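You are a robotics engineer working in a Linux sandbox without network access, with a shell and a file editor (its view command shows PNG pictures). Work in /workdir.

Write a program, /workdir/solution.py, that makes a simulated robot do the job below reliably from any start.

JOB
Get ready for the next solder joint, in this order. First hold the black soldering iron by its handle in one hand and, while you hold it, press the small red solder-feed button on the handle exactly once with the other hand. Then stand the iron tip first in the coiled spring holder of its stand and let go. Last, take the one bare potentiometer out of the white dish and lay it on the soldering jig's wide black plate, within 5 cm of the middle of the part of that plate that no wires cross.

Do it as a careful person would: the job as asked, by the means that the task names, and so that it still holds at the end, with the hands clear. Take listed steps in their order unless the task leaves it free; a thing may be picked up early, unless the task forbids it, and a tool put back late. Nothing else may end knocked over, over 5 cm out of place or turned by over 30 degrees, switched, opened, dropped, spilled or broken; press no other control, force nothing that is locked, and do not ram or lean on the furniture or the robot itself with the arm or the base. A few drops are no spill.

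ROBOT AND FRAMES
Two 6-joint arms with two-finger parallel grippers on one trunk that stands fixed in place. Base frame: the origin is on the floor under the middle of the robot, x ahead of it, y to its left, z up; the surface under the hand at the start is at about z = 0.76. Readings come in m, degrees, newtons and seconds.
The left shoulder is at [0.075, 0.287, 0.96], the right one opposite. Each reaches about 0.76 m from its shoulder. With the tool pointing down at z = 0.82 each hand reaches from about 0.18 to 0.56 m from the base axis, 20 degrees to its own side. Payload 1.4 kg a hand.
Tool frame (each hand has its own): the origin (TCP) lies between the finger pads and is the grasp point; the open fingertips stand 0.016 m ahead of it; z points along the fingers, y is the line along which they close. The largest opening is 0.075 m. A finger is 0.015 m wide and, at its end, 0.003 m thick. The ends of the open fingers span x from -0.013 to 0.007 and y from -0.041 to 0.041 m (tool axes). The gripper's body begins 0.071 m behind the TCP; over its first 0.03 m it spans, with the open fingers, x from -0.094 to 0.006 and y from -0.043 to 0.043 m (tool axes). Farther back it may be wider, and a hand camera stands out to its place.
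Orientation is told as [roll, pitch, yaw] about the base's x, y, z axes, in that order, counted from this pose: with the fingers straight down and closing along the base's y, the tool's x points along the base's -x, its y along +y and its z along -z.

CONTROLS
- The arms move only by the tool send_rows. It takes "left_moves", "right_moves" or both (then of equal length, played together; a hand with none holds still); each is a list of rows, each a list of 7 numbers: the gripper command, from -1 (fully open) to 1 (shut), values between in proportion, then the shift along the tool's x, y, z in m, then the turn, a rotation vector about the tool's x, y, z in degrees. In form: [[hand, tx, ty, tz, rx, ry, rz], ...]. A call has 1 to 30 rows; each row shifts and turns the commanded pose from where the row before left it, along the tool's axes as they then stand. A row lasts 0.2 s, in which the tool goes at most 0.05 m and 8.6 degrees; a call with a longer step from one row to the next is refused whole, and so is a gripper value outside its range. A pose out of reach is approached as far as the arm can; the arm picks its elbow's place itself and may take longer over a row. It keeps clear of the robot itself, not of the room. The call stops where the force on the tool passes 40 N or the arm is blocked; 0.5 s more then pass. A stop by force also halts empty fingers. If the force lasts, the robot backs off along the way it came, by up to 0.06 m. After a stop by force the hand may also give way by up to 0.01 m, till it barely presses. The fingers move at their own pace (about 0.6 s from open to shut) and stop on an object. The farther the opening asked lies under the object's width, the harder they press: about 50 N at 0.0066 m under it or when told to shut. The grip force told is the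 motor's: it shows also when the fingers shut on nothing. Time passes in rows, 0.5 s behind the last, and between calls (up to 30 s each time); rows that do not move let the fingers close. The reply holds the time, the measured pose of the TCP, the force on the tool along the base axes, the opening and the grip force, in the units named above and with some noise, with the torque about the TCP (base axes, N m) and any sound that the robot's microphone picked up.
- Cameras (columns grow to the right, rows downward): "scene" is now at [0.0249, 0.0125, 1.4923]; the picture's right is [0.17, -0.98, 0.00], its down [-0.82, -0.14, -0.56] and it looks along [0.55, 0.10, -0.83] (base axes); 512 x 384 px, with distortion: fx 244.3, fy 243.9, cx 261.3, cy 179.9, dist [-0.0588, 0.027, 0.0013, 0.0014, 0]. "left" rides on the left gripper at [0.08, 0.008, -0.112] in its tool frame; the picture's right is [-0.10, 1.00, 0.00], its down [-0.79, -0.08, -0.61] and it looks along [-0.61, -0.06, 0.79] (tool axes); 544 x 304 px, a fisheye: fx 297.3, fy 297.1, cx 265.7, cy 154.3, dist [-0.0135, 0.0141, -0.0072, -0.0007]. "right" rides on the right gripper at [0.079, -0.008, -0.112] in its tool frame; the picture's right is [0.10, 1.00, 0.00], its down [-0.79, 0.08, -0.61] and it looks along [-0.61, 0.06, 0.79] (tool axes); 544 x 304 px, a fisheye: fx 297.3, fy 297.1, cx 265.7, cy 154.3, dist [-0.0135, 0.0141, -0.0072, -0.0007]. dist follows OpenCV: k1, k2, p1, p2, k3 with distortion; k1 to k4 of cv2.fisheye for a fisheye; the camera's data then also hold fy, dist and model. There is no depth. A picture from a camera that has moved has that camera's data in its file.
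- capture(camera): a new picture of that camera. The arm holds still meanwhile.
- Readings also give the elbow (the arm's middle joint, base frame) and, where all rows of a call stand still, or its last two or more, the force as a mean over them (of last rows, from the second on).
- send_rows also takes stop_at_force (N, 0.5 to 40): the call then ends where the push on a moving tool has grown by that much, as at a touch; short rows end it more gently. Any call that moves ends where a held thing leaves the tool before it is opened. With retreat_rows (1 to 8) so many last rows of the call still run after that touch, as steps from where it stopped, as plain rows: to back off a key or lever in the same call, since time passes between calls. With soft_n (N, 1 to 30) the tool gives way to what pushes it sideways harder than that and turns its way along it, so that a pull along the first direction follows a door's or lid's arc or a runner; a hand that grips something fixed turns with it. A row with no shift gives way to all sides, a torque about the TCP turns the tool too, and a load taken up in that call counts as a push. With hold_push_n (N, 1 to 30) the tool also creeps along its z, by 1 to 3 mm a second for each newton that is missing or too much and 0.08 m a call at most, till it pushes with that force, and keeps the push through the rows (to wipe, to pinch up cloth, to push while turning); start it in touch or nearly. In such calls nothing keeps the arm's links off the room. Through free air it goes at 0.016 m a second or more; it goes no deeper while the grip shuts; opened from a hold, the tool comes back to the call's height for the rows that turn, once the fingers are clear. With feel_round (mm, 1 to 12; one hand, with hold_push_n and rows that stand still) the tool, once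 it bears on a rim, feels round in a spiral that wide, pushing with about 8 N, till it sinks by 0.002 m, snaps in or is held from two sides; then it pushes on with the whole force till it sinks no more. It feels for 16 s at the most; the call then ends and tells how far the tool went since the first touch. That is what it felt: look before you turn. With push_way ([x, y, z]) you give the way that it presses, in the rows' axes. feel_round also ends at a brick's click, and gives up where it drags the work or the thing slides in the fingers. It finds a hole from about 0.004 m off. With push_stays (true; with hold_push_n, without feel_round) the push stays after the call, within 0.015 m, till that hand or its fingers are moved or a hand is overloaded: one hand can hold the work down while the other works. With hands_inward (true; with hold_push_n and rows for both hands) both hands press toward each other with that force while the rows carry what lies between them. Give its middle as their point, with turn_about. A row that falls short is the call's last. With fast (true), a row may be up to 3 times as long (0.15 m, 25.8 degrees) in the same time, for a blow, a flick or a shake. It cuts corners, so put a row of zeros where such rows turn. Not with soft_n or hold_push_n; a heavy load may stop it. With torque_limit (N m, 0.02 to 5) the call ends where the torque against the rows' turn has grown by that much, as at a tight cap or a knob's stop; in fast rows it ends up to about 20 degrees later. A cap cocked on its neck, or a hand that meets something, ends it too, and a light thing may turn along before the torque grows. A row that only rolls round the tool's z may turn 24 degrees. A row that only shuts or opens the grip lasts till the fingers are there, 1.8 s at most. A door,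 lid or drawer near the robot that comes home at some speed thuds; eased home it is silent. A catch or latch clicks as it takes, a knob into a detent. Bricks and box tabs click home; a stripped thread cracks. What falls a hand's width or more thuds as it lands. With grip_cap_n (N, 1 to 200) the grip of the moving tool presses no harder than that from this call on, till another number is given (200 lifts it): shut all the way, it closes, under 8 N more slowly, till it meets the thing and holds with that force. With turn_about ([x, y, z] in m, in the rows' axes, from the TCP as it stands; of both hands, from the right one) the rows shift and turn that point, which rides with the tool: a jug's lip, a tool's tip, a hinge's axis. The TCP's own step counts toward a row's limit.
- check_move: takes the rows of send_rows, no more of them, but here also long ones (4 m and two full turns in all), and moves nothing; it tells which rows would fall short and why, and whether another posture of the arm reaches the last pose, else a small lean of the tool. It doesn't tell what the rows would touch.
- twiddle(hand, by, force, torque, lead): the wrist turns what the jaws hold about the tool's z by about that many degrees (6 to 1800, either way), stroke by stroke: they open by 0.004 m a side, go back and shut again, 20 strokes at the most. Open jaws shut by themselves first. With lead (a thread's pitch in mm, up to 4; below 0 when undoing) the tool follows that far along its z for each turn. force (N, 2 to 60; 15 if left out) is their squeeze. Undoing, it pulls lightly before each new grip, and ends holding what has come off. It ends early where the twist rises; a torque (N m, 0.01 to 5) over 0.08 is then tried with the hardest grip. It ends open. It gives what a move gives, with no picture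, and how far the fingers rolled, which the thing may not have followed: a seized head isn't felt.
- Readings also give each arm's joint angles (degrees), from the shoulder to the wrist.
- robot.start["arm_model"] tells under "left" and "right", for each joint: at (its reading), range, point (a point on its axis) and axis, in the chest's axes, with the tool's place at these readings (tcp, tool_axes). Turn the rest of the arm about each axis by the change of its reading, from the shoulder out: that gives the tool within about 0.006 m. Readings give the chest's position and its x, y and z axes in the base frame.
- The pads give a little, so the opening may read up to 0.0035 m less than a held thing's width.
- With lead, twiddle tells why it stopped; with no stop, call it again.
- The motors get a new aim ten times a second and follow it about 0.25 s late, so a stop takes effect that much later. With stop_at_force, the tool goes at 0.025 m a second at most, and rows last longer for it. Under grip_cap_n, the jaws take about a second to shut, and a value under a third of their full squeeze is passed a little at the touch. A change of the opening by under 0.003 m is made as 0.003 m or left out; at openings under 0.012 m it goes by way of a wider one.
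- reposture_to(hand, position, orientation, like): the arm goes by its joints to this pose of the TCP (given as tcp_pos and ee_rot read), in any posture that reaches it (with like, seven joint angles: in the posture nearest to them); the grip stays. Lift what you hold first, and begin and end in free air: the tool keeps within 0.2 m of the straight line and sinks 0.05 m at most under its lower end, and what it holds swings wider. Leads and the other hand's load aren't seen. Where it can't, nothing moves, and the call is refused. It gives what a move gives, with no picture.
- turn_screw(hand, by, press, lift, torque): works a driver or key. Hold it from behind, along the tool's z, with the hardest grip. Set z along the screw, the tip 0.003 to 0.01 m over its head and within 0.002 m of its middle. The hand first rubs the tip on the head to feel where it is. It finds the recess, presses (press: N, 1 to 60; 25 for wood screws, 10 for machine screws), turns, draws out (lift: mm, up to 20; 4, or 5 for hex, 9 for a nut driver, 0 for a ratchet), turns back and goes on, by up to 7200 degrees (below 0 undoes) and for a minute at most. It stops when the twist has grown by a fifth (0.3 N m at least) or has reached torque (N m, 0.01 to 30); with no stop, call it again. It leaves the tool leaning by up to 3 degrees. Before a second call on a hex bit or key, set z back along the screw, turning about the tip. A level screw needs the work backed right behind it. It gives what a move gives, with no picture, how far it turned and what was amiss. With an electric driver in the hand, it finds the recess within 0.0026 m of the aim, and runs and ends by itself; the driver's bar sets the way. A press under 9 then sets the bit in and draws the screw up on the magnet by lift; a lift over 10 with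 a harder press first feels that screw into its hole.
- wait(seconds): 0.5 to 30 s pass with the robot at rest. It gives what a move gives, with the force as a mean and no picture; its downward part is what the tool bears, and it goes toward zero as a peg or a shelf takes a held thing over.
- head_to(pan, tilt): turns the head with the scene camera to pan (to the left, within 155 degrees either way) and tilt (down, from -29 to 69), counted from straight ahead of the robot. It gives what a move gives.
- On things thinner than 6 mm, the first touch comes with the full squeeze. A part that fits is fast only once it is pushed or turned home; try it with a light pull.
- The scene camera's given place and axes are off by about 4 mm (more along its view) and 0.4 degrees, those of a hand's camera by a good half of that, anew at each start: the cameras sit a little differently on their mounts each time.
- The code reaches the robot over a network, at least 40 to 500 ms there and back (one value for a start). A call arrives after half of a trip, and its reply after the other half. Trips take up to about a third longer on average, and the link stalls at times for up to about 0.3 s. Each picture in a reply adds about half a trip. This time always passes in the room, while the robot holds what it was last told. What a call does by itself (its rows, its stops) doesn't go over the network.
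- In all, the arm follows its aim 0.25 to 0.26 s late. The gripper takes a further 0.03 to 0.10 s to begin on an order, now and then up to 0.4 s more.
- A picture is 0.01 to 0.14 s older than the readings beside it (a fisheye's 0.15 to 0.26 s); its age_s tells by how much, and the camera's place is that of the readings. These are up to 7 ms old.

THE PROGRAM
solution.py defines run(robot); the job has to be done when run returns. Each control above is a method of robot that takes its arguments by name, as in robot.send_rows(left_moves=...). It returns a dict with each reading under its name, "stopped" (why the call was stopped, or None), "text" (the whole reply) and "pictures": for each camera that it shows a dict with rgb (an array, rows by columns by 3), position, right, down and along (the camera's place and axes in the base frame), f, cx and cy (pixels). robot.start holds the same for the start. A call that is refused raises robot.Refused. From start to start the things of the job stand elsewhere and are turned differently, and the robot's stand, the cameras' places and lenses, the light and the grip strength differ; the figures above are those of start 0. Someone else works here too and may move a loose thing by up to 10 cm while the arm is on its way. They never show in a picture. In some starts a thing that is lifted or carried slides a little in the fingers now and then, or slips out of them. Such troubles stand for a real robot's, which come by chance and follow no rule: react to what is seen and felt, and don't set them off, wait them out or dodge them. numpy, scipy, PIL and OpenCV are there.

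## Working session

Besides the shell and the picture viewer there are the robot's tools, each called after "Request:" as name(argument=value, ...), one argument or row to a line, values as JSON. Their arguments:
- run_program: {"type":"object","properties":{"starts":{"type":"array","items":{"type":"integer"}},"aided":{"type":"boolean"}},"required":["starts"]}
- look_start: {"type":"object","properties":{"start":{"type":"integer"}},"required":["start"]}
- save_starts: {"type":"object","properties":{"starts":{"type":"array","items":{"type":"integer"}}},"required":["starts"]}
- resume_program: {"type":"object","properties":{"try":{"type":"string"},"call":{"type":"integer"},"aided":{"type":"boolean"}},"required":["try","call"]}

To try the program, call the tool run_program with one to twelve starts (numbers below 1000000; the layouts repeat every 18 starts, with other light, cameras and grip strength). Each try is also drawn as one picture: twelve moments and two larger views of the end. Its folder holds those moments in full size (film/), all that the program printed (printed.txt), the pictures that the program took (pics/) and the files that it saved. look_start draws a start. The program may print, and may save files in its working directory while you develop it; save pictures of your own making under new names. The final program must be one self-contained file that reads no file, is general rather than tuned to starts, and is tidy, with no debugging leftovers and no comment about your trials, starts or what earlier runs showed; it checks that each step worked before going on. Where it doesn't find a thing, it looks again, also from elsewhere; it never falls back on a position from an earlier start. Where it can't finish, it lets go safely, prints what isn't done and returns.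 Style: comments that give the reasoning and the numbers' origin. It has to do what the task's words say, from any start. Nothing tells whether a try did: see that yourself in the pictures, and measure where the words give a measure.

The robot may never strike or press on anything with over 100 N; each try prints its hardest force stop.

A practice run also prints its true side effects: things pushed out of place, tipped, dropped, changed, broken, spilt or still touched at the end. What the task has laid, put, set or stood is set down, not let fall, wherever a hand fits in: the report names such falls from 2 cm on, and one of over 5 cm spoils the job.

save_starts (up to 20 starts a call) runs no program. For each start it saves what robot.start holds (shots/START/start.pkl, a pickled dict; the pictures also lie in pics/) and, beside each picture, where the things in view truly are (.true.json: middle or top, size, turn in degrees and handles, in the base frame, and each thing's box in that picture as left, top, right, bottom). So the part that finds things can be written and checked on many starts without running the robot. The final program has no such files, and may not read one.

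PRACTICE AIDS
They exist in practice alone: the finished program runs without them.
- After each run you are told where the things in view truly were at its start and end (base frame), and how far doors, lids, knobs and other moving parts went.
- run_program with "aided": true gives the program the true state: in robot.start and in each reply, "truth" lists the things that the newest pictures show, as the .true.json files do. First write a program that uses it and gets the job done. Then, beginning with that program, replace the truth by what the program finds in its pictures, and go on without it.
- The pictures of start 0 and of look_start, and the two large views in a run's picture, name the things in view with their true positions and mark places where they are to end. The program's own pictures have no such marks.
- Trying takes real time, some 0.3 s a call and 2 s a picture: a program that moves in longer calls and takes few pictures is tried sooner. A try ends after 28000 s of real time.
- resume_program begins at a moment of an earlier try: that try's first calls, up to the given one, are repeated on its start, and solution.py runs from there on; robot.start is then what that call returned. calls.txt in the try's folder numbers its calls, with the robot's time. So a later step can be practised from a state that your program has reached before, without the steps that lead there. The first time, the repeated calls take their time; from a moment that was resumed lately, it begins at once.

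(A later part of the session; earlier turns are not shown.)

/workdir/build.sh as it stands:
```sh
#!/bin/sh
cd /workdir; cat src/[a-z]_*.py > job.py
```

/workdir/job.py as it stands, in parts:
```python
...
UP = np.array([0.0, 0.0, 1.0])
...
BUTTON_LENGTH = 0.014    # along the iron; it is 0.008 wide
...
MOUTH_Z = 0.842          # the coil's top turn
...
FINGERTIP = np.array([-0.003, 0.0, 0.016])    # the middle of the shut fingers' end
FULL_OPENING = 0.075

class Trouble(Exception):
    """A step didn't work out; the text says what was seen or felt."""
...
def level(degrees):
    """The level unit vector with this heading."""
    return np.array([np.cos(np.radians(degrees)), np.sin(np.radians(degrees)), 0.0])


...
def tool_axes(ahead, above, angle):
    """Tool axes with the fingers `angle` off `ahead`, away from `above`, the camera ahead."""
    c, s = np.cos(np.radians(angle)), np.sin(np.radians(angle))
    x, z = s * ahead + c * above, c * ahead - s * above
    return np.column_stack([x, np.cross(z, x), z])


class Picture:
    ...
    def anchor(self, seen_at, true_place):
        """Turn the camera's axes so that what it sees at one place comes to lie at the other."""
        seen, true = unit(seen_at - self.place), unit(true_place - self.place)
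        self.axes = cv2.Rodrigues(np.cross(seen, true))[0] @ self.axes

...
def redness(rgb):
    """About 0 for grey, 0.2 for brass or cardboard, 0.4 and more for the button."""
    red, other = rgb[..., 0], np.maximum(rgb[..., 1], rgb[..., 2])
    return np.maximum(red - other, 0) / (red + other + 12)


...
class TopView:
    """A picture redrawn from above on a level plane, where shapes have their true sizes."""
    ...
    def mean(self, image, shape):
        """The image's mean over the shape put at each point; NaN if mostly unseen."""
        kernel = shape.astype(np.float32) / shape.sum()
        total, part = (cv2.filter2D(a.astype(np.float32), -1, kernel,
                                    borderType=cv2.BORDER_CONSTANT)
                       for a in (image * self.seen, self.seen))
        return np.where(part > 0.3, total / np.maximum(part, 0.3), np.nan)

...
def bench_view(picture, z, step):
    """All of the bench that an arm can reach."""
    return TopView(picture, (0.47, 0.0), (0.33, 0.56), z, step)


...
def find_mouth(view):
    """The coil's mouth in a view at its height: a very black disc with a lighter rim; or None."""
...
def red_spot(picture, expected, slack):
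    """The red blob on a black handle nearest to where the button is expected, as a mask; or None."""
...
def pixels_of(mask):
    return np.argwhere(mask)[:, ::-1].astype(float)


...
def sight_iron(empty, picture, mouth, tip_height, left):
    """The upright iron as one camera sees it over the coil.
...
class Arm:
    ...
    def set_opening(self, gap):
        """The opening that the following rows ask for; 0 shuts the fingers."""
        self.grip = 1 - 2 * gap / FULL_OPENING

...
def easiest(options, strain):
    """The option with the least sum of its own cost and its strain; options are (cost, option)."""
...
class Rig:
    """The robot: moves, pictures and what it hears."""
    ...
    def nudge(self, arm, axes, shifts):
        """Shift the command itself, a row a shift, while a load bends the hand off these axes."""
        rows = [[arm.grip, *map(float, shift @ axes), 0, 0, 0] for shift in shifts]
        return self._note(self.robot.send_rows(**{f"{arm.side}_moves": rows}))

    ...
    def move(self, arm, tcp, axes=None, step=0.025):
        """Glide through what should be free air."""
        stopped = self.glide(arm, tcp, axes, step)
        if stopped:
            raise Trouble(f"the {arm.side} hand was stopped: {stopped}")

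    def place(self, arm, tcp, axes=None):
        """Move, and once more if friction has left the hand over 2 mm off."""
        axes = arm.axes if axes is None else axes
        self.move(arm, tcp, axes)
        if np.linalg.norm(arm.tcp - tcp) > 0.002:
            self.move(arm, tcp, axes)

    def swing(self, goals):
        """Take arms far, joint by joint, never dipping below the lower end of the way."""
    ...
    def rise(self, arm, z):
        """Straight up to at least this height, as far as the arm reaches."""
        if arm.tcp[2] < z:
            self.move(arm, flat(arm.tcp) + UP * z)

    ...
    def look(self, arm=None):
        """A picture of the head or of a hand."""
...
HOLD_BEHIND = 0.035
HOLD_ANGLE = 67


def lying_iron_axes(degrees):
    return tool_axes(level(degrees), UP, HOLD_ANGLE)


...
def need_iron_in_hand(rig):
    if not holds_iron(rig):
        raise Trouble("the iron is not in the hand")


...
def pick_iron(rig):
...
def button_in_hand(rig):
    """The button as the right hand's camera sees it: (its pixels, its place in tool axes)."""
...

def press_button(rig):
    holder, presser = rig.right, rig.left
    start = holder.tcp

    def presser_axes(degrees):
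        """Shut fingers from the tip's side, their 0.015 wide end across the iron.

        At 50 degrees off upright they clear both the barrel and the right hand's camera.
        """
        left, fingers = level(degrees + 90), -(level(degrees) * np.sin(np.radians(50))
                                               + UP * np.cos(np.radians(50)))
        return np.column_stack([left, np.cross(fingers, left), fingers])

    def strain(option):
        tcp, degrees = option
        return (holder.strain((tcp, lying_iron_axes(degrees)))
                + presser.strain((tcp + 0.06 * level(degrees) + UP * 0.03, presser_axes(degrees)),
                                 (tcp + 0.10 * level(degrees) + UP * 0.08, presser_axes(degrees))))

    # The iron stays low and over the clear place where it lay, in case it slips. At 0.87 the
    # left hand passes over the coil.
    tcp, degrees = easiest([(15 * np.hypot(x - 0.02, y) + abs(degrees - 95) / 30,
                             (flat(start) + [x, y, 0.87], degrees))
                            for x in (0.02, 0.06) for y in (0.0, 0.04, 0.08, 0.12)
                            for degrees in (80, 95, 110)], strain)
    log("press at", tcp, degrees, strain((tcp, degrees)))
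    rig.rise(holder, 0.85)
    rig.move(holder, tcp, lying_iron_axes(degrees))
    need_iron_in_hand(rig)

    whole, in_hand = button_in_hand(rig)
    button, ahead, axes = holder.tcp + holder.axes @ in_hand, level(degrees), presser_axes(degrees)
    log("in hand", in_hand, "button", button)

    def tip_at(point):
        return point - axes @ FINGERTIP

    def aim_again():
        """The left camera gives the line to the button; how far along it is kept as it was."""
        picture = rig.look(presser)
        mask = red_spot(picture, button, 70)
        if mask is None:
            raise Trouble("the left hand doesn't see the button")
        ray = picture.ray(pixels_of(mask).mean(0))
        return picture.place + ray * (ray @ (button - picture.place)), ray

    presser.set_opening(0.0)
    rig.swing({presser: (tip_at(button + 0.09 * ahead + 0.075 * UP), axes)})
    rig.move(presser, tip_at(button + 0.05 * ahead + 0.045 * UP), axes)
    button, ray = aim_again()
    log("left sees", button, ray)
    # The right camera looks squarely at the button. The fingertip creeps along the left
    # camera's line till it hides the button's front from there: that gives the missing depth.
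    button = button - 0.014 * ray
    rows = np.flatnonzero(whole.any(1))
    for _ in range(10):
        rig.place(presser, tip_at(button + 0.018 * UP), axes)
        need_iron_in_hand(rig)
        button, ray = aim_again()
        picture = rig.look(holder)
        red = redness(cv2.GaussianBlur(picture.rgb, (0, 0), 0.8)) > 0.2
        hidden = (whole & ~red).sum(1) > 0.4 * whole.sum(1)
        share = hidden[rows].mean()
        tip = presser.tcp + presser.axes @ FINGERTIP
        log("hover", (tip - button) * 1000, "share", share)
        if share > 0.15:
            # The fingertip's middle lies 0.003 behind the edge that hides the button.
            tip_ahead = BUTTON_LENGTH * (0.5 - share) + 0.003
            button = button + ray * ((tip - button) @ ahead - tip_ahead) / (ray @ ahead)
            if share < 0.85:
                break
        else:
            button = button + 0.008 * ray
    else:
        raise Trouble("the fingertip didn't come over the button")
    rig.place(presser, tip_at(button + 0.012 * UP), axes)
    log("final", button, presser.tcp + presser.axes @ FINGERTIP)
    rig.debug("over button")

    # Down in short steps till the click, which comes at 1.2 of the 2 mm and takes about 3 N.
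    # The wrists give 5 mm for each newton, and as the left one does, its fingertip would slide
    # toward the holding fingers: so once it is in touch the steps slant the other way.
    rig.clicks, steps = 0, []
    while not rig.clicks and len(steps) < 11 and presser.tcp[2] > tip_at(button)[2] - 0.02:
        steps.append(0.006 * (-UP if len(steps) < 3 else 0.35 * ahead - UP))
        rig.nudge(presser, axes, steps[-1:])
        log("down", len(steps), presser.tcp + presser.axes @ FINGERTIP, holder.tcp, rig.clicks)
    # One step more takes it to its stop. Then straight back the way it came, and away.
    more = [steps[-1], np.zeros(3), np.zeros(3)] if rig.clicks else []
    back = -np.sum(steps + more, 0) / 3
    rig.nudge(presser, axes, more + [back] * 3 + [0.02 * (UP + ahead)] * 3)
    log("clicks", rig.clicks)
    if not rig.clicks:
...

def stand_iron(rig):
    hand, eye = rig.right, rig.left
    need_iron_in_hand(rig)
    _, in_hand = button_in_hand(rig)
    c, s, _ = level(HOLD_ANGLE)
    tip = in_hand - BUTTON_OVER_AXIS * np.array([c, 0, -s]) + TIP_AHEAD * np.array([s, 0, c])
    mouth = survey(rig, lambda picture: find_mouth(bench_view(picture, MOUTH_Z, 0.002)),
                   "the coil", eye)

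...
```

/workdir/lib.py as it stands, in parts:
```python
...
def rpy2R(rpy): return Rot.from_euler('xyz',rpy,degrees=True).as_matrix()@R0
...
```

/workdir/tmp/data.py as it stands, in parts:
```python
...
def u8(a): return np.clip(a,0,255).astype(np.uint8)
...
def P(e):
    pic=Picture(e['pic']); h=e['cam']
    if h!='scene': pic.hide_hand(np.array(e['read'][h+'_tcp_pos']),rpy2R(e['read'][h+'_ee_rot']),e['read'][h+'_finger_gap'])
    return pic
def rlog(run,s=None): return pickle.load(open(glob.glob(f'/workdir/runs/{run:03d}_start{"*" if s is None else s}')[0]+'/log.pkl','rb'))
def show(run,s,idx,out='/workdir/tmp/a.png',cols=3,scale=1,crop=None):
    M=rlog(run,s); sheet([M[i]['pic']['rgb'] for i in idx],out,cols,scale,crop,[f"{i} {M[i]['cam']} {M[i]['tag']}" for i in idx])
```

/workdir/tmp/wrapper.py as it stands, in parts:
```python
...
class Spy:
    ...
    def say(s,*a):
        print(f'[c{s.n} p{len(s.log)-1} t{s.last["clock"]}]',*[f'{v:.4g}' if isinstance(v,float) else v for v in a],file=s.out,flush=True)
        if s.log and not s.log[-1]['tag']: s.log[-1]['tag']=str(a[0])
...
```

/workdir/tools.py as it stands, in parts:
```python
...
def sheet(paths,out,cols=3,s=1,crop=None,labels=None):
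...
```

```bash
cd /workdir; python3 - <<'E'
import re
s=open('src/d_job.py').read()
a=s.index('def press_button(rig):'); b=s.index('def stand_iron(rig):')
new='''def press_button(rig):
    holder, presser = rig.right, rig.left
    start = holder.tcp

    def presser_axes(degrees):
        """Shut fingers across the iron from its left, one flank down, the camera toward the tip.

        A fingertip's edge would dig into the button and catch on it; the flat flank doesn't.
        It slopes by 11 degrees, so it is nearly level when the fingers dip by 17.
        """
        return tool_axes(-level(degrees + PRESS_FROM) * np.cos(np.radians(17))
                         - UP * np.sin(np.radians(17)), level(degrees + PRESS_FROM - 90), 0)

    def strain(option):
        tcp, degrees = option
        return (holder.strain((tcp, lying_iron_axes(degrees)))
                + presser.strain((tcp + HOLD_BEHIND * level(degrees), presser_axes(degrees))))

    # The iron stays low and over the clear place where it lay, in case it slips, but far enough
    # out for the left wrist to pass the trunk.
    tcp, degrees = easiest([(15 * np.hypot(x, y) + abs(degrees - 80) / 30,
                             (np.array([max(start[0], 0.35) + x, start[1] + y, 0.88]), degrees))
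                            for x in (0.0, 0.03) for y in (0.0, 0.04, 0.08, 0.12)
                            for degrees in (70, 80, 90)], strain)
    log("press at", tcp, degrees, strain((tcp, degrees)))
    rig.rise(holder, 0.86)
    rig.move(holder, tcp, lying_iron_axes(degrees))
    need_iron_in_hand(rig)

    whole, in_hand = button_in_hand(rig)
    button, axes = holder.tcp + holder.axes @ in_hand, presser_axes(degrees)
    side = level(degrees + PRESS_FROM)
    log("in hand", in_hand, "button", button)

    def tip_at(point):
        return point - axes @ FINGERTIP

    def aim_again():
        """The left camera gives the line to the button; how far along it is kept as it was."""
        picture = rig.look(presser)
        mask = red_spot(picture, button, 70)
        if mask is None:
            raise Trouble("the left hand doesn't see the button")
        ray = picture.ray(pixels_of(mask).mean(0))
        return picture.place + ray * (ray @ (button - picture.place)), ray

    presser.set_opening(0.0)
    rig.swing({presser: (tip_at(button + 0.08 * side + 0.10 * UP), axes)})
    rig.move(presser, tip_at(button + 0.045 * side + 0.045 * UP), axes)
    button, ray = aim_again()
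    log("left sees", button, ray)
    # The right camera looks squarely at the button. The fingertip creeps along the left
    # camera's line till it hides half of the button from there: that gives the missing depth.
    button = button - 0.012 * ray
    for _ in range(10):
        rig.place(presser, tip_at(button + 0.022 * UP), axes)
        need_iron_in_hand(rig)
        button, ray = aim_again()
        picture = rig.look(holder)
        share = 1 - (redness(cv2.GaussianBlur(picture.rgb, (0, 0), 0.8))[whole] > 0.2).mean()
        tip = presser.tcp + presser.axes @ FINGERTIP
        log("hover", (tip - button) * 1000, "share", share)
        if share > 0.12:
            short = BUTTON_LENGTH * (0.5 - share)
            button = button + ray * ((tip - button) @ side - short) / (ray @ side)
            if share < 0.88:
                break
        else:
            button = button + 0.01 * ray
    else:
        raise Trouble("the fingertip didn't come over the button")
    log("final", button, presser.tcp + presser.axes @ FINGERTIP)
    rig.debug("over button", button, axes, degrees)

    rig.place(presser, button + 0.009 * UP - axes @ FLANK, axes)
    push = 0.026 * (0.2 * side - UP)
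    rig.clicks = 0
    rig.nudge(presser, axes, [-0.007 * UP] + [push / 4] * 4 + [0 * UP] + [-push / 2] * 2
              + [0.015 * UP, 0.015 * UP + 0.01 * side] + [0.025 * side] * 2)
    log("clicks", rig.clicks)
    if not rig.clicks:
        raise Trouble("the button didn't click")


'''
s=s[:a]+new+s[b:]
s=s.replace("HOLD_ANGLE = 67\n","HOLD_ANGLE = 67\nPRESS_FROM = 68\n")
open('src/d_job.py','w').write(s)
s=open('src/a_geom.py').read()
s=s.replace("FULL_OPENING =","FLANK = np.array([-0.002, -0.004, 0.001])     # the flat outside of one shut finger\nFULL_OPENING =")
open('src/a_geom.py','w').write(s)
E
./build.sh; python3 -c "
from job import *
d=80+68
A=tool_axes(-level(d) * np.cos(np.radians(17)) - UP * np.sin(np.radians(17)), level(d - 90), 0); print(A)"
cat > solution.py <<'E'
import sys; sys.path.insert(0,'/workdir/tmp'); sys.path.insert(0,'/workdir')
import wrapper, job, numpy as np, pickle, traceback
from job import *
class Done(Exception): pass
def run(robot):
    spy=wrapper.Spy(robot); job.log=spy.say
    def debug(rig,tag,button,A,degrees):
        L,R=rig.left,rig.right; ahead=level(degrees); side=level(degrees+68); RP=(R.tcp.copy(),R.axes.copy())
        for a,o,depth in ((0,0,.026),(0,0,.018),(0,0,.04),(-6,0,.026),(6,0,.026),(0,-7,.026),(0,7,.026),(0,14,.026),(0,0,.026)):
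            g=button+0.009*UP-A@FLANK+a*ahead/1000-o*side/1000
            rig.move(L,g+0.02*UP,A)
            if np.linalg.norm(R.tcp-RP[0])>0.002: rig.place(R,*RP)
            rig.place(L,g,A)
            h=L.tcp-g; r0=R.tcp.copy(); rig.clicks=0
            push=(0.2*side-UP)*depth
            rig.nudge(L,A,[-0.007*UP]+[push/4]*4); c1=rig.clicks
            spy.capture(camera='right'); b={t['name']:t for t in spy.truth}.get('solder feed button',{}); d=L.tcp-g; f=rig.reading['left_wrist_force']; rd=R.tcp-r0
            spy.log[-1]['tag']=f'{a} {o} {depth}'
            rig.nudge(L,A,[-push/2]*2+[0.012*UP]*2)
            spy.say(a,o,depth,'hover',(h*1000).round(1),'down',(d*1000).round(1),f,(rd*1000).round(1),'now',b.get('now'),'clicks',c1,rig.clicks,'up',((L.tcp-g)*1000).round(1),'R',((R.tcp-r0)*1000).round(1))
        raise Done
    job.Rig.debug=debug
    try:
        rig=Rig(spy); pick_iron(rig); press_button(rig)
    except Done: pass
    except Exception: spy.say(traceback.format_exc()); print('CRASH')
    finally: pickle.dump(spy.log,open('log.pkl','wb'))
E
```

```text
[[ 0.52991926  0.24794527  0.81099243]
 [ 0.8480481  -0.1549334  -0.50676431]
 [ 0.          0.95630476 -0.2923717 ]]
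```

Request:
run_program(
  starts=[0],
  aided=true,
)

```text
start 0: the program ran to its end; ended at 128 s after 98 calls; force stops 0; side effects: iron is still touched; feed key is still touched; picture: runs/015_start0/film.png
truly, at the start (base frame, m): soldering iron middle [0.353, -0.209, 0.771], turned 106.0 degrees; solder feed button middle [0.356, -0.208, 0.782], slid to -0.0 (shut 0.0, open 0.002); spring holder top [0.564, -0.116, 0.777], turned -90.0 degrees; jig-held potentiometer middle [0.52, 0.286, 0.773], turned -90.0 degrees; black jig plate top [0.38, 0.095, 0.779], turned -95.0 degrees; short paper sheet middle [0.387, -0.158, 0.76], its own corners [[0.311, -0.076, 0.76], [0.297, -0.216, 0.761], [0.461, -0.234, 0.76], [0.479, -0.106, 0.76]], 100% lying open; pen cap middle [0.457, -0.152, 0.763], turned 94.0 degrees; lower paper sheet middle [0.428, -0.045, 0.76], its own corners [[0.326, 0.062, 0.76], [0.305, -0.128, 0.761], [0.53, -0.154, 0.76], [0.55, 0.039, 0.76]], 100% lying open; potentiometer shaft middle [0.344, 0.036, 0.77], turned to 150.0 degrees (shut 0.0, open 300.0); jig-held potentiometer middle [0.345, 0.048, 0.772], turned -95.0 degrees; potentiometer shaft middle [0.36, 0.034, 0.77], turned to 150.0 degrees (shut 0.0, open 300.0); potentiometer shaft middle [0.375, 0.033, 0.77], turned to 150.0 degrees (shut 0.0, open 300.0); packing tape roll middle [0.513, -0.224, 0.797], turned -90.0 degrees; jig-held potentiometer middle [0.361, 0.046, 0.772], turned -95.0 degrees; potentiometer shaft middle [0.391, 0.031, 0.77], turned to 150.0 degrees (shut 0.0, open 300.0); jig-held potentiometer middle [0.376, 0.045, 0.772], turned -95.0 degrees
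truly, at the end (base frame, m): soldering iron middle [0.372, -0.207, 0.872], turned 79.0 degrees; solder feed button middle [0.376, -0.207, 0.883], slid to 0.0 (shut 0.0, open 0.002); spring holder top [0.564, -0.116, 0.777], turned -90.0 degrees; short paper sheet middle [0.387, -0.158, 0.76], its own corners [[0.311, -0.076, 0.76], [0.297, -0.216, 0.76], [0.461, -0.234, 0.76], [0.479, -0.106, 0.76]], 100% lying open; pen cap middle [0.457, -0.152, 0.763], turned 94.0 degrees; packing tape roll middle [0.513, -0.224, 0.797], turned -90.0 degrees; circuit board middle [0.517, -0.214, 0.761], turned -97.0 degrees; lower paper sheet middle [0.428, -0.045, 0.76], its own corners [[0.326, 0.062, 0.76], [0.305, -0.128, 0.761], [0.53, -0.154, 0.76], [0.55, 0.039, 0.76]], 100% lying open; tip sponge middle [0.536, -0.067, 0.769]; iron stand middle [0.563, -0.095, 0.804], turned -132.0 degrees; potentiometer shaft middle [0.391, 0.031, 0.77], turned to 150.0 degrees (shut 0.0, open 300.0); potentiometer shaft middle [0.406, 0.03, 0.77], turned to 150.0 degrees (shut 0.0, open 300.0); potentiometer shaft middle [0.375, 0.033, 0.77], turned to 150.0 degrees (shut 0.0, open 300.0); potentiometer shaft middle [0.422, 0.029, 0.77], turned to 150.0 degrees (shut 0.0, open 300.0); potentiometer shaft middle [0.36, 0.034, 0.77], turned to 150.0 degrees (shut 0.0, open 300.0); potentiometer shaft middle [0.437, 0.027, 0.77], turned to 150.0 degrees (shut 0.0, open 300.0)
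truly, parts that move: solder feed button slides from 0 (shut) to 2 (open) mm: -0 at the start, -0 to 2 on the way, 0 at the end; potentiometer shaft turns from 0 (shut) to 300 (open) degrees: 150 at the start, 150 to 150 on the way, 150 at the end; potentiometer shaft turns from 0 (shut) to 300 (open) degrees: 150 at the start, 150 to 150 on the way, 150 at the end; potentiometer shaft turns from 0 (shut) to 300 (open) degrees: 150 at the start, 150 to 150 on the way, 150 at the end; potentiometer shaft turns from 0 (shut) to 300 (open) degrees: 150 at the start, 150 to 150 on the way, 150 at the end; lead plug turns from 0 (shut) to 100 (open) degrees: -0 at the start, -0 to -0 on the way, -0 at the end; lead plug turns from 0 (shut) to 100 (open) degrees: 0 at the start, 0 to 0 on the way, 0 at the end; lead plug turns from 0 (shut) to 100 (open) degrees: -0 at the start, -0 to -0 on the way, -0 at the end
```

```bash
cd /workdir; cat > v <<'E'
#!/bin/sh
# view dev logs: ./v RUN [grep pattern]
for d in /workdir/runs/$(printf %03d $1)_start*; do echo "== $d"; sed 's/stopped in row.*was asked.*got/force stop/' $d/dev.txt | grep -E "${2:-.}"; done
E
chmod +x v; ./v 15 | grep -v heard
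```

```text
== /workdir/runs/015_start0
[c3 p0 t4.8] head iron [ 0.3551 -0.2017  0.784 ] 107.6
[c7 p2 t10.6] look iron [ 0.3596 -0.2075  0.784 ] 109.6
[c11 p4 t14.9] hover iron [ 0.3539 -0.2115  0.784 ] 110.8
[c13 p4 t20.5]   * force stop []
[c14 p4 t22.2]   * force stop []
[c14 p4 t22.2] touch [ 0.3654 -0.2442  0.7743]
[c17 p6 t24.2] before grip [np.float64(0.03769656118773673)] -0.001174
[c18 p6 t26.7] gap 0.0251
[c18 p6 t26.7] press at [ 0.3642 -0.2443  0.88  ] 80 0
[c23 p8 t32.3] in hand [0.0376 0.0034 0.0094] button [ 0.3742 -0.2071  0.8867]
[c28 p10 t43.4] left sees [ 0.3703 -0.2102  0.8883] [ 0.4528 -0.7849 -0.4229]
[c35 p14 t49.9] hover [-1.2119 -1.2013 24.0099] share 0.001739
[c43 p18 t57.0] hover [ 0.3846 -1.5719 20.8698] share 0.6017
[c43 p18 t57.0] final [ 0.3701 -0.2077  0.8885] [ 0.3706 -0.2095  0.9093]
[c48 p19 t64.2] 0 0 0.026 hover [ 0.1 -0.  -0.8] down [ 0.4 -3.7 -9.8] [-0.4, -0.5, 4.5] [ 1.8 -2.4 -1.6] now 0.002 clicks 1 1 up [-0.   1.3 -0.5] R [ 0.6 -1.5 -1. ]
[c54 p20 t71.7] 0 0 0.018 hover [-0.5 -0.2 -4.9] down [-0.  -2.2 -9.5] [-0.3, -0.4, 4.9] [ 2.1 -1.  -0.8] now 0.002 clicks 1 1 up [-0.3  1.7 -3.5] R [ 0.5  0.1 -0.2]
[c61 p21 t80.3] 0 0 0.04 hover [-0.4 -1.  -3.1] down [ -1.1  -5.3 -12.6] [0.2, 0.1, 6.7] [ 0.8 -4.  -3.2] now 0.002 clicks 1 1 up [-1.7  1.  -2.1] R [-1.8 -0.6 -0.9]
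[c68 p22 t89.1] -6 0 0.026 hover [ 0.3  0.2 -3.7] down [  0.1  -2.9 -10.6] [-0.5, 0.5, 5.1] [ 1.5 -2.6 -1.4] now 0.002 clicks 1 1 up [ 0.3  2.2 -1.2] R [ 0.5 -0.9 -0.4]
[c74 p23 t96.8] 6 0 0.026 hover [-0.6  1.9 -4.5] down [  0.2  -1.9 -11.1] [-0.8, 0.2, 5.4] [ 2.6 -2.4 -1.8] now 0.002 clicks 1 1 up [-0.7  3.9 -2.6] R [ 0.6 -0.1 -0.2]
[c80 p24 t104.1] 0 -7 0.026 hover [-0.6 -0.6 -5.4] down [ -0.2  -3.4 -11.3] [-0.2, -0.4, 4.9] [ 0.8 -2.8 -1.9] now 0.002 clicks 0 0 up [-1.1  1.6 -2.8] R [-1.5 -0.4 -0.5]
[c86 p25 t112.1] 0 7 0.026 hover [ 0.6  0.8 -3.6] down [  0.5  -2.  -11.1] [-0.9, -0.6, 5.7] [ 2.  -2.1 -1.5] now 0.002 clicks 1 1 up [ 0.   3.3 -3.2] R [ 0.3 -0.1  0. ]
[c92 p26 t119.5] 0 14 0.026 hover [ 0.   0.6 -4.1] down [  0.7  -3.5 -10.9] [-0.3, 0.1, 5.9] [ 1.7 -1.9 -1.5] now 0.0017 clicks 1 1 up [-0.1  1.8 -4. ] R [ 0.1  0.2 -0.2]
[c98 p27 t127.4] 0 0 0.026 hover [-1.   2.5 -5.2] down [ -1.2  -0.  -10.8] [1.3, 0.5, 5.6] [ 1.1 -2.6 -1.8] now 0.002 clicks 1 1 up [-2.8  4.6 -3.3] R [-0.4 -0.4 -0.4]
```

```bash
cd /workdir; ./v 15 | sed -n 16,40p | cut -c1-60; cd tmp; python3 -c "
from data import *
M=rlog(15)
sheet([M[i]['pic']['rgb'] for i in (10,16,18,19,22,23,24,26)]+['/workdir/runs/015_start0/film/'+sorted(__import__('os').listdir('/workdir/runs/015_start0/film'))[-1]],'a.png',3,1,None,[10,16,18,19,22,23,24,26,'end'])"
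```

```text
[c46 p18 t62.0]   *  ['heard: click']
[c48 p19 t64.2] 0 0 0.026 hover [ 0.1 -0.  -0.8] down [ 0.4 
[c52 p19 t69.5]   *  ['heard: click']
[c54 p20 t71.7] 0 0 0.018 hover [-0.5 -0.2 -4.9] down [-0.  
[c58 p20 t76.1]   *  ['heard: click']
[c59 p20 t78.0]   *  ['heard: click']
[c61 p21 t80.3] 0 0 0.04 hover [-0.4 -1.  -3.1] down [ -1.1 
[c66 p21 t86.8]   *  ['heard: click']
[c68 p22 t89.1] -6 0 0.026 hover [ 0.3  0.2 -3.7] down [  0.
[c72 p22 t94.4]   *  ['heard: click']
[c74 p23 t96.8] 6 0 0.026 hover [-0.6  1.9 -4.5] down [  0.2
[c77 p23 t100.0]   *  ['heard: click']
[c80 p24 t104.1] 0 -7 0.026 hover [-0.6 -0.6 -5.4] down [ -0
[c84 p24 t109.8]   *  ['heard: click']
[c86 p25 t112.1] 0 7 0.026 hover [ 0.6  0.8 -3.6] down [  0.
[c90 p25 t117.2]   *  ['heard: click']
[c92 p26 t119.5] 0 14 0.026 hover [ 0.   0.6 -4.1] down [  0
[c95 p26 t123.2]   *  ['heard: click, click']
[c96 p26 t125.1]   *  ['heard: click']
[c98 p27 t127.4] 0 0 0.026 hover [-1.   2.5 -5.2] down [ -1.
```

View /workdir/tmp/a.png

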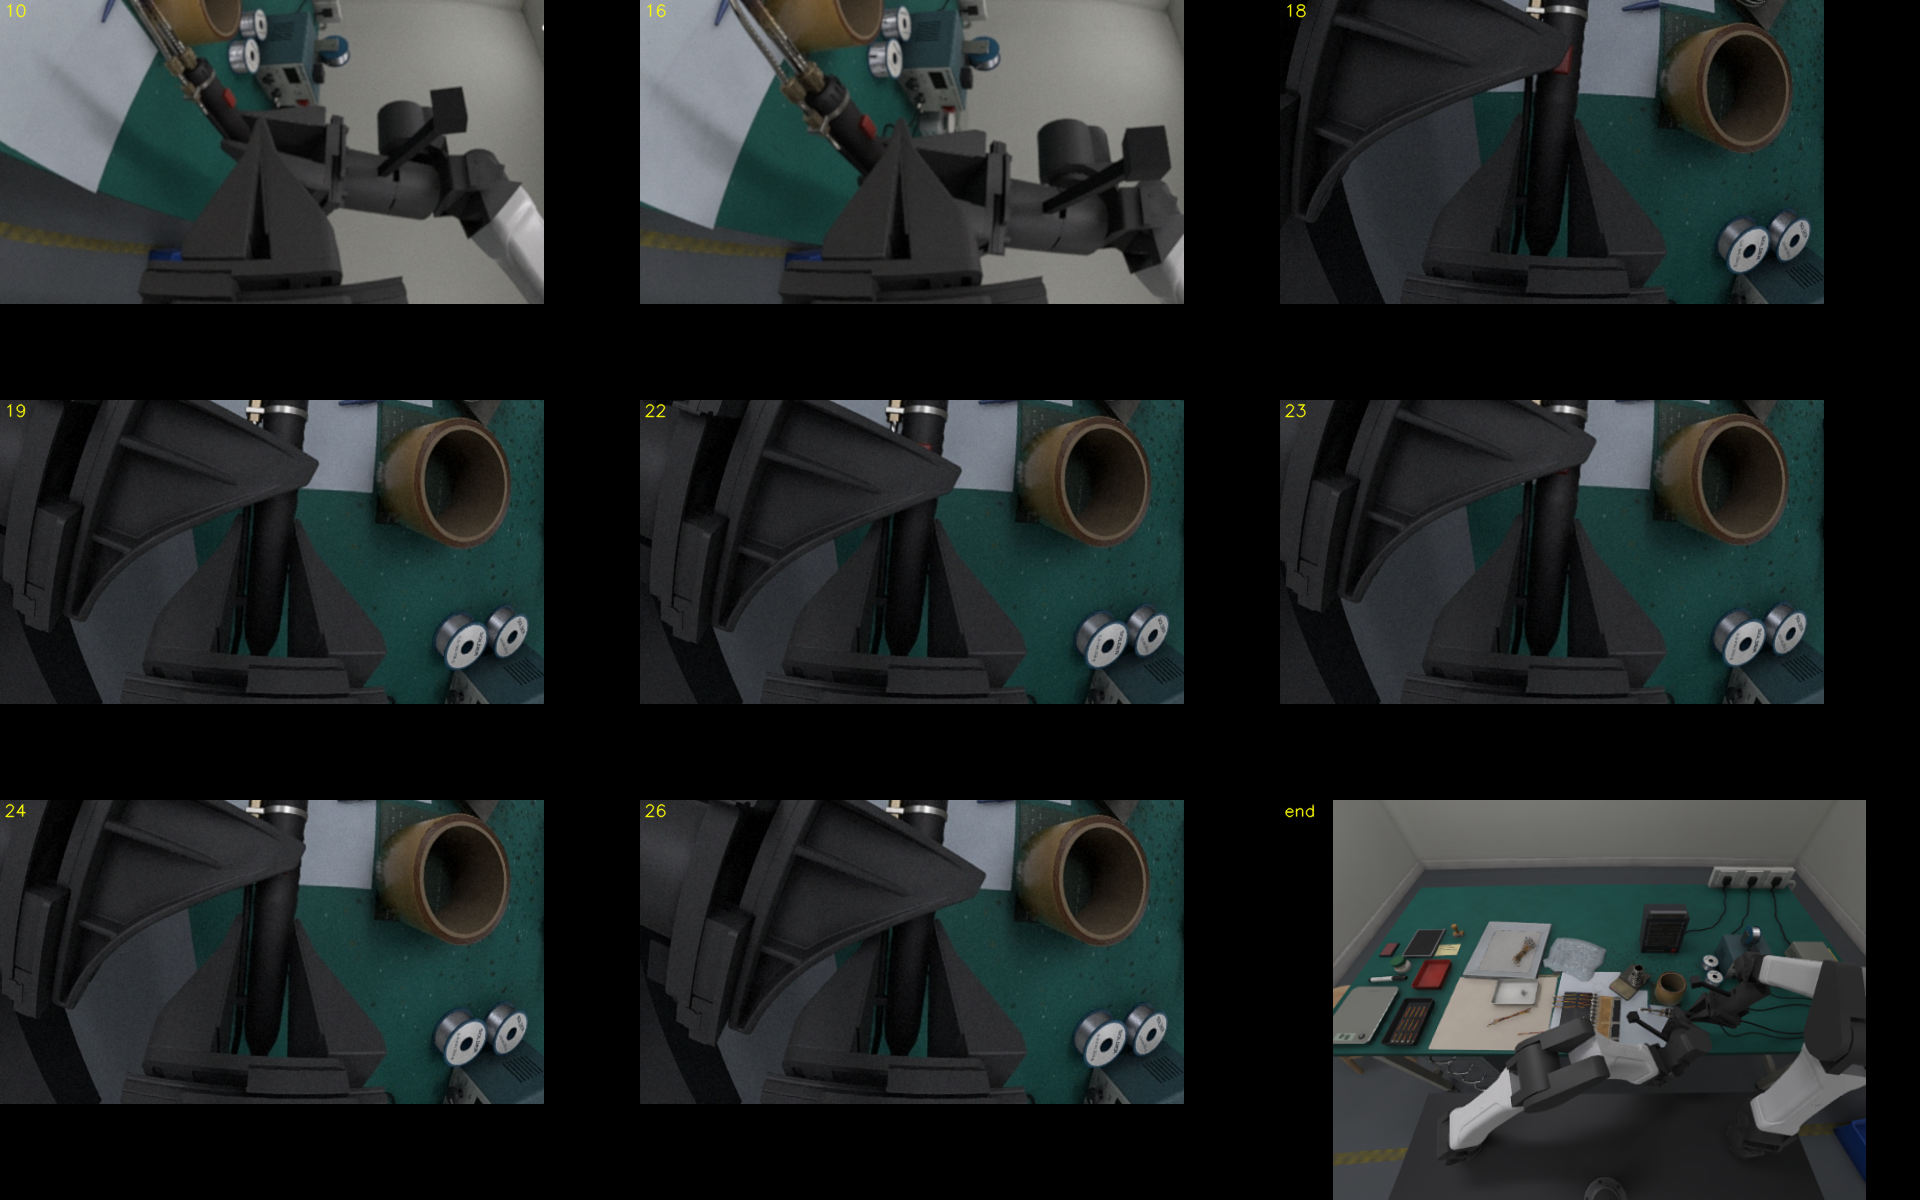

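```bash
cd /workdir
cp tmp/wrapper.py solution.py; cd tmp; cat > t13.py <<'E'
from data import *
M=rlog(11)
for i,e in enumerate(M):
    if i>18: print(i,e['cam'],e['tag'])
show(11,0,[23,24,26,27,35,36,41,42,44],cols=3,scale=1.1)
E
python3 t13.py
```

```text
19 right 
20 right 
21 scene post
22 left 
23 left 
24 scene 
25 left 
26 left 
27 scene measure
28 left 
29 left 
30 scene measure
31 left 
32 left 
33 scene measure
34 left 
35 left 
36 scene measure
37 left 
38 left 
39 scene measure
40 left 
41 left 
42 scene measure
43 left 
44 left TROUBLE
```

View /workdir/tmp/a.png

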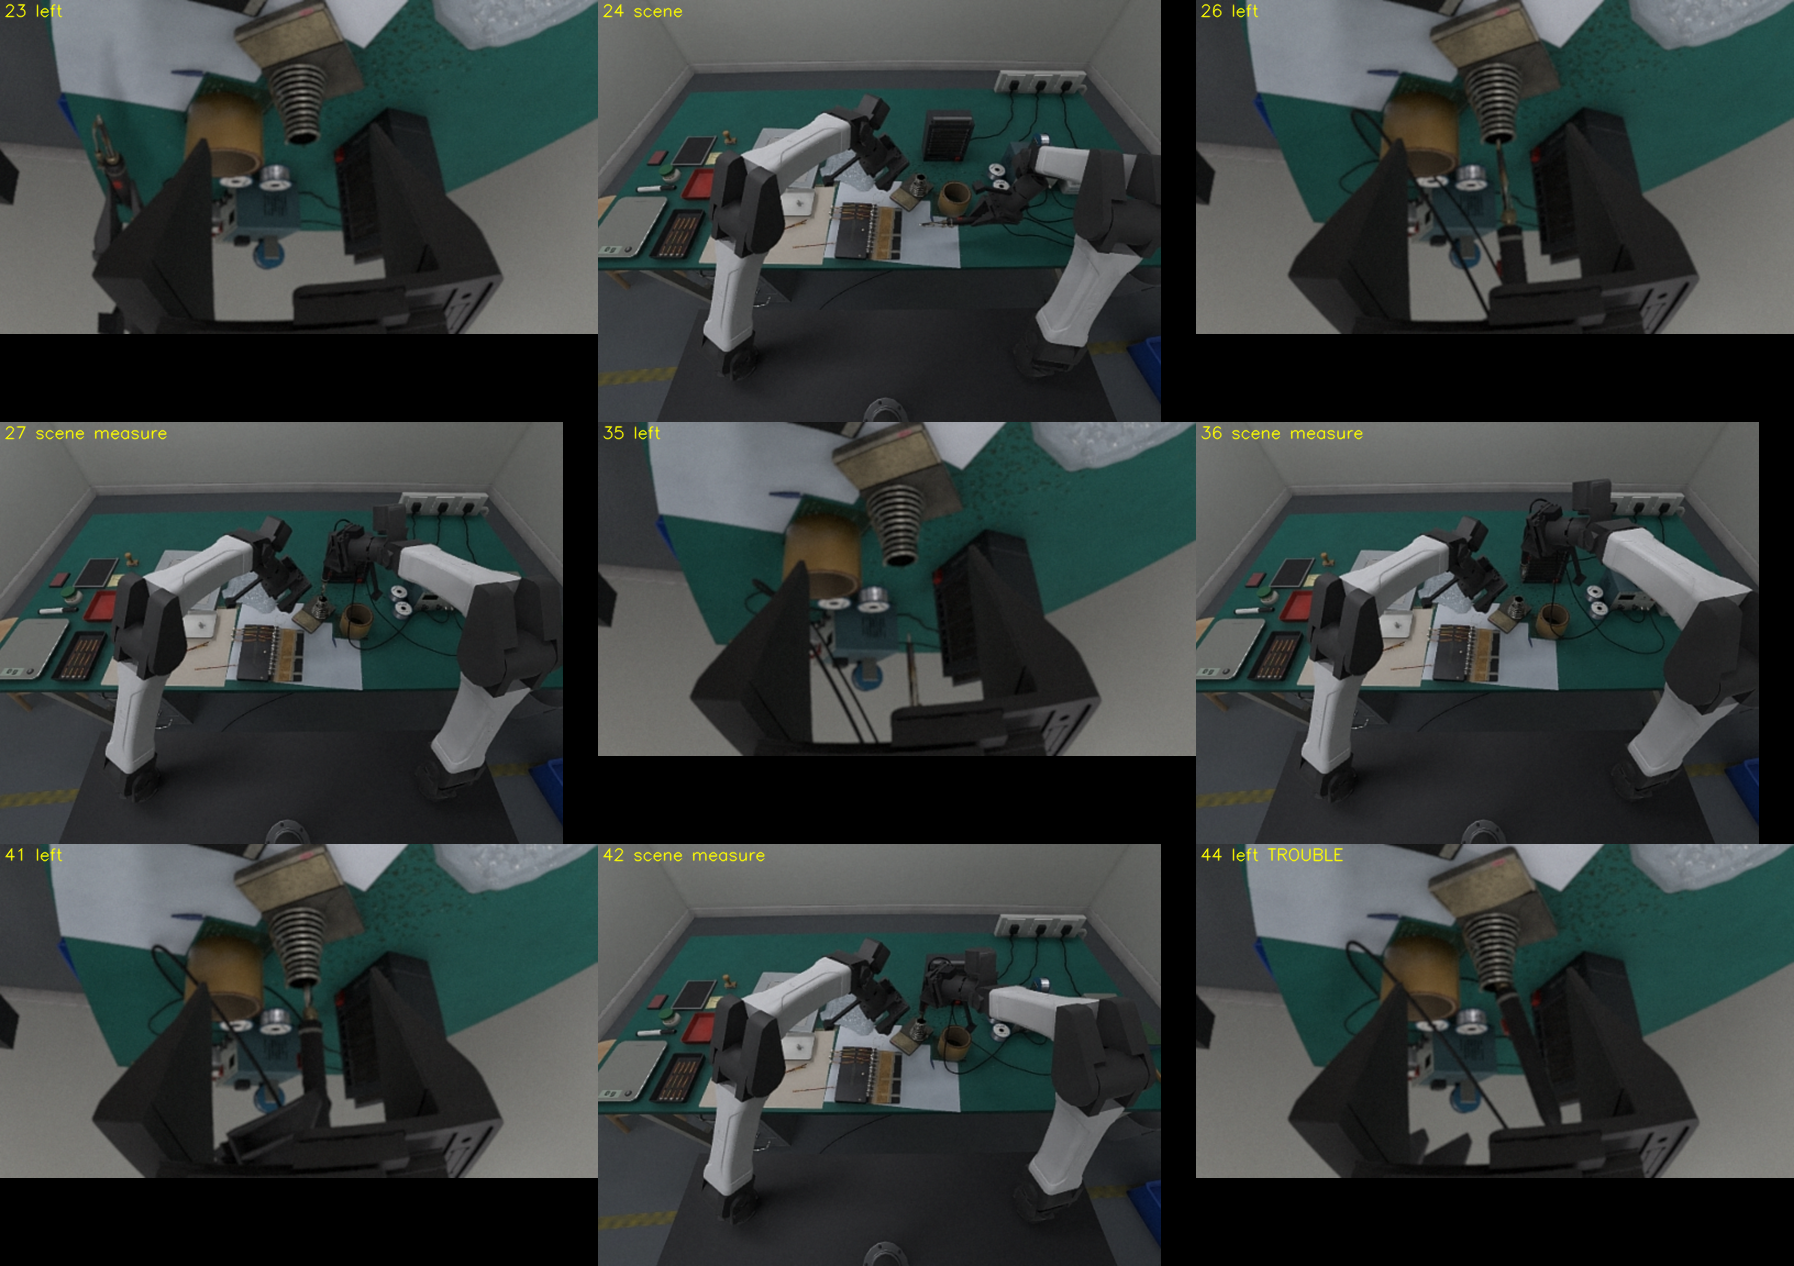

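```bash
cd /workdir/tmp; cat > t14.py <<'E'
from data import *
M=rlog(11)
mouth=find_mouth(bench_view(P(M[21]),MOUTH_Z,0.002)); print(mouth)
def vm(e):
    p=P(e); s=find_mouth(TopView(p,mouth,0.09,MOUTH_Z,0.001)); p.anchor(s,mouth); return p
ims=[]
for j,(l,s,h) in enumerate(((26,27,0.025),(29,30,0.02),(41,42,-0.035))):
    for e0,e in ((M[23],M[l]),(M[24],M[s])):
        A=rpy2R(e['read']['right_ee_rot'])
        print(sight_iron(vm(e0),vm(e),mouth,h,-A[:,1]))
        then,now,change,outline=sight_iron.debug
        ims.append(np.concatenate([u8(255*((np.exp(now)-15)/200).clip(0,1)**0.6),u8(np.stack([change*255,change*255,outline*255],-1))],1)[::-1].copy())
sheet(ims,'a.png',3,2.2)
E
python3 t14.py
```

```text
[ 0.565 -0.11   0.842]
(array([-0.87 , -0.493,  0.   ]), np.float64(0.0014050964350547338), np.float64(-0.0570394756639128), np.float64(-0.00079862476351477), np.float32(0.87883514))
(array([-0.201, -0.98 ,  0.   ]), np.float64(-0.007070335763107382), np.float64(0.014856925232899231), np.float64(0.025513665103384698), np.float32(0.970404))
(array([-0.87 , -0.493,  0.   ]), np.float64(0.0001580757322622949), np.float64(-0.01522635541341621), np.float64(0.001096862417059162), np.float32(0.7066508))
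(array([-0.201, -0.98 ,  0.   ]), np.float64(-0.0034464668262854533), np.float64(0.0719484208573408), np.float64(0.03710259155519932), np.float32(0.9476168))
(array([-0.87 , -0.492,  0.   ]), np.float64(-0.0033295171591487694), np.float64(0.004091243990423813), np.float64(-0.008977698586318184), np.float32(0.9422516))
(array([-0.201, -0.98 ,  0.   ]), np.float64(-0.006046890810521462), np.float64(0.07645912736316963), np.float64(-0.008880206253193159), np.float32(0.87334085))
```

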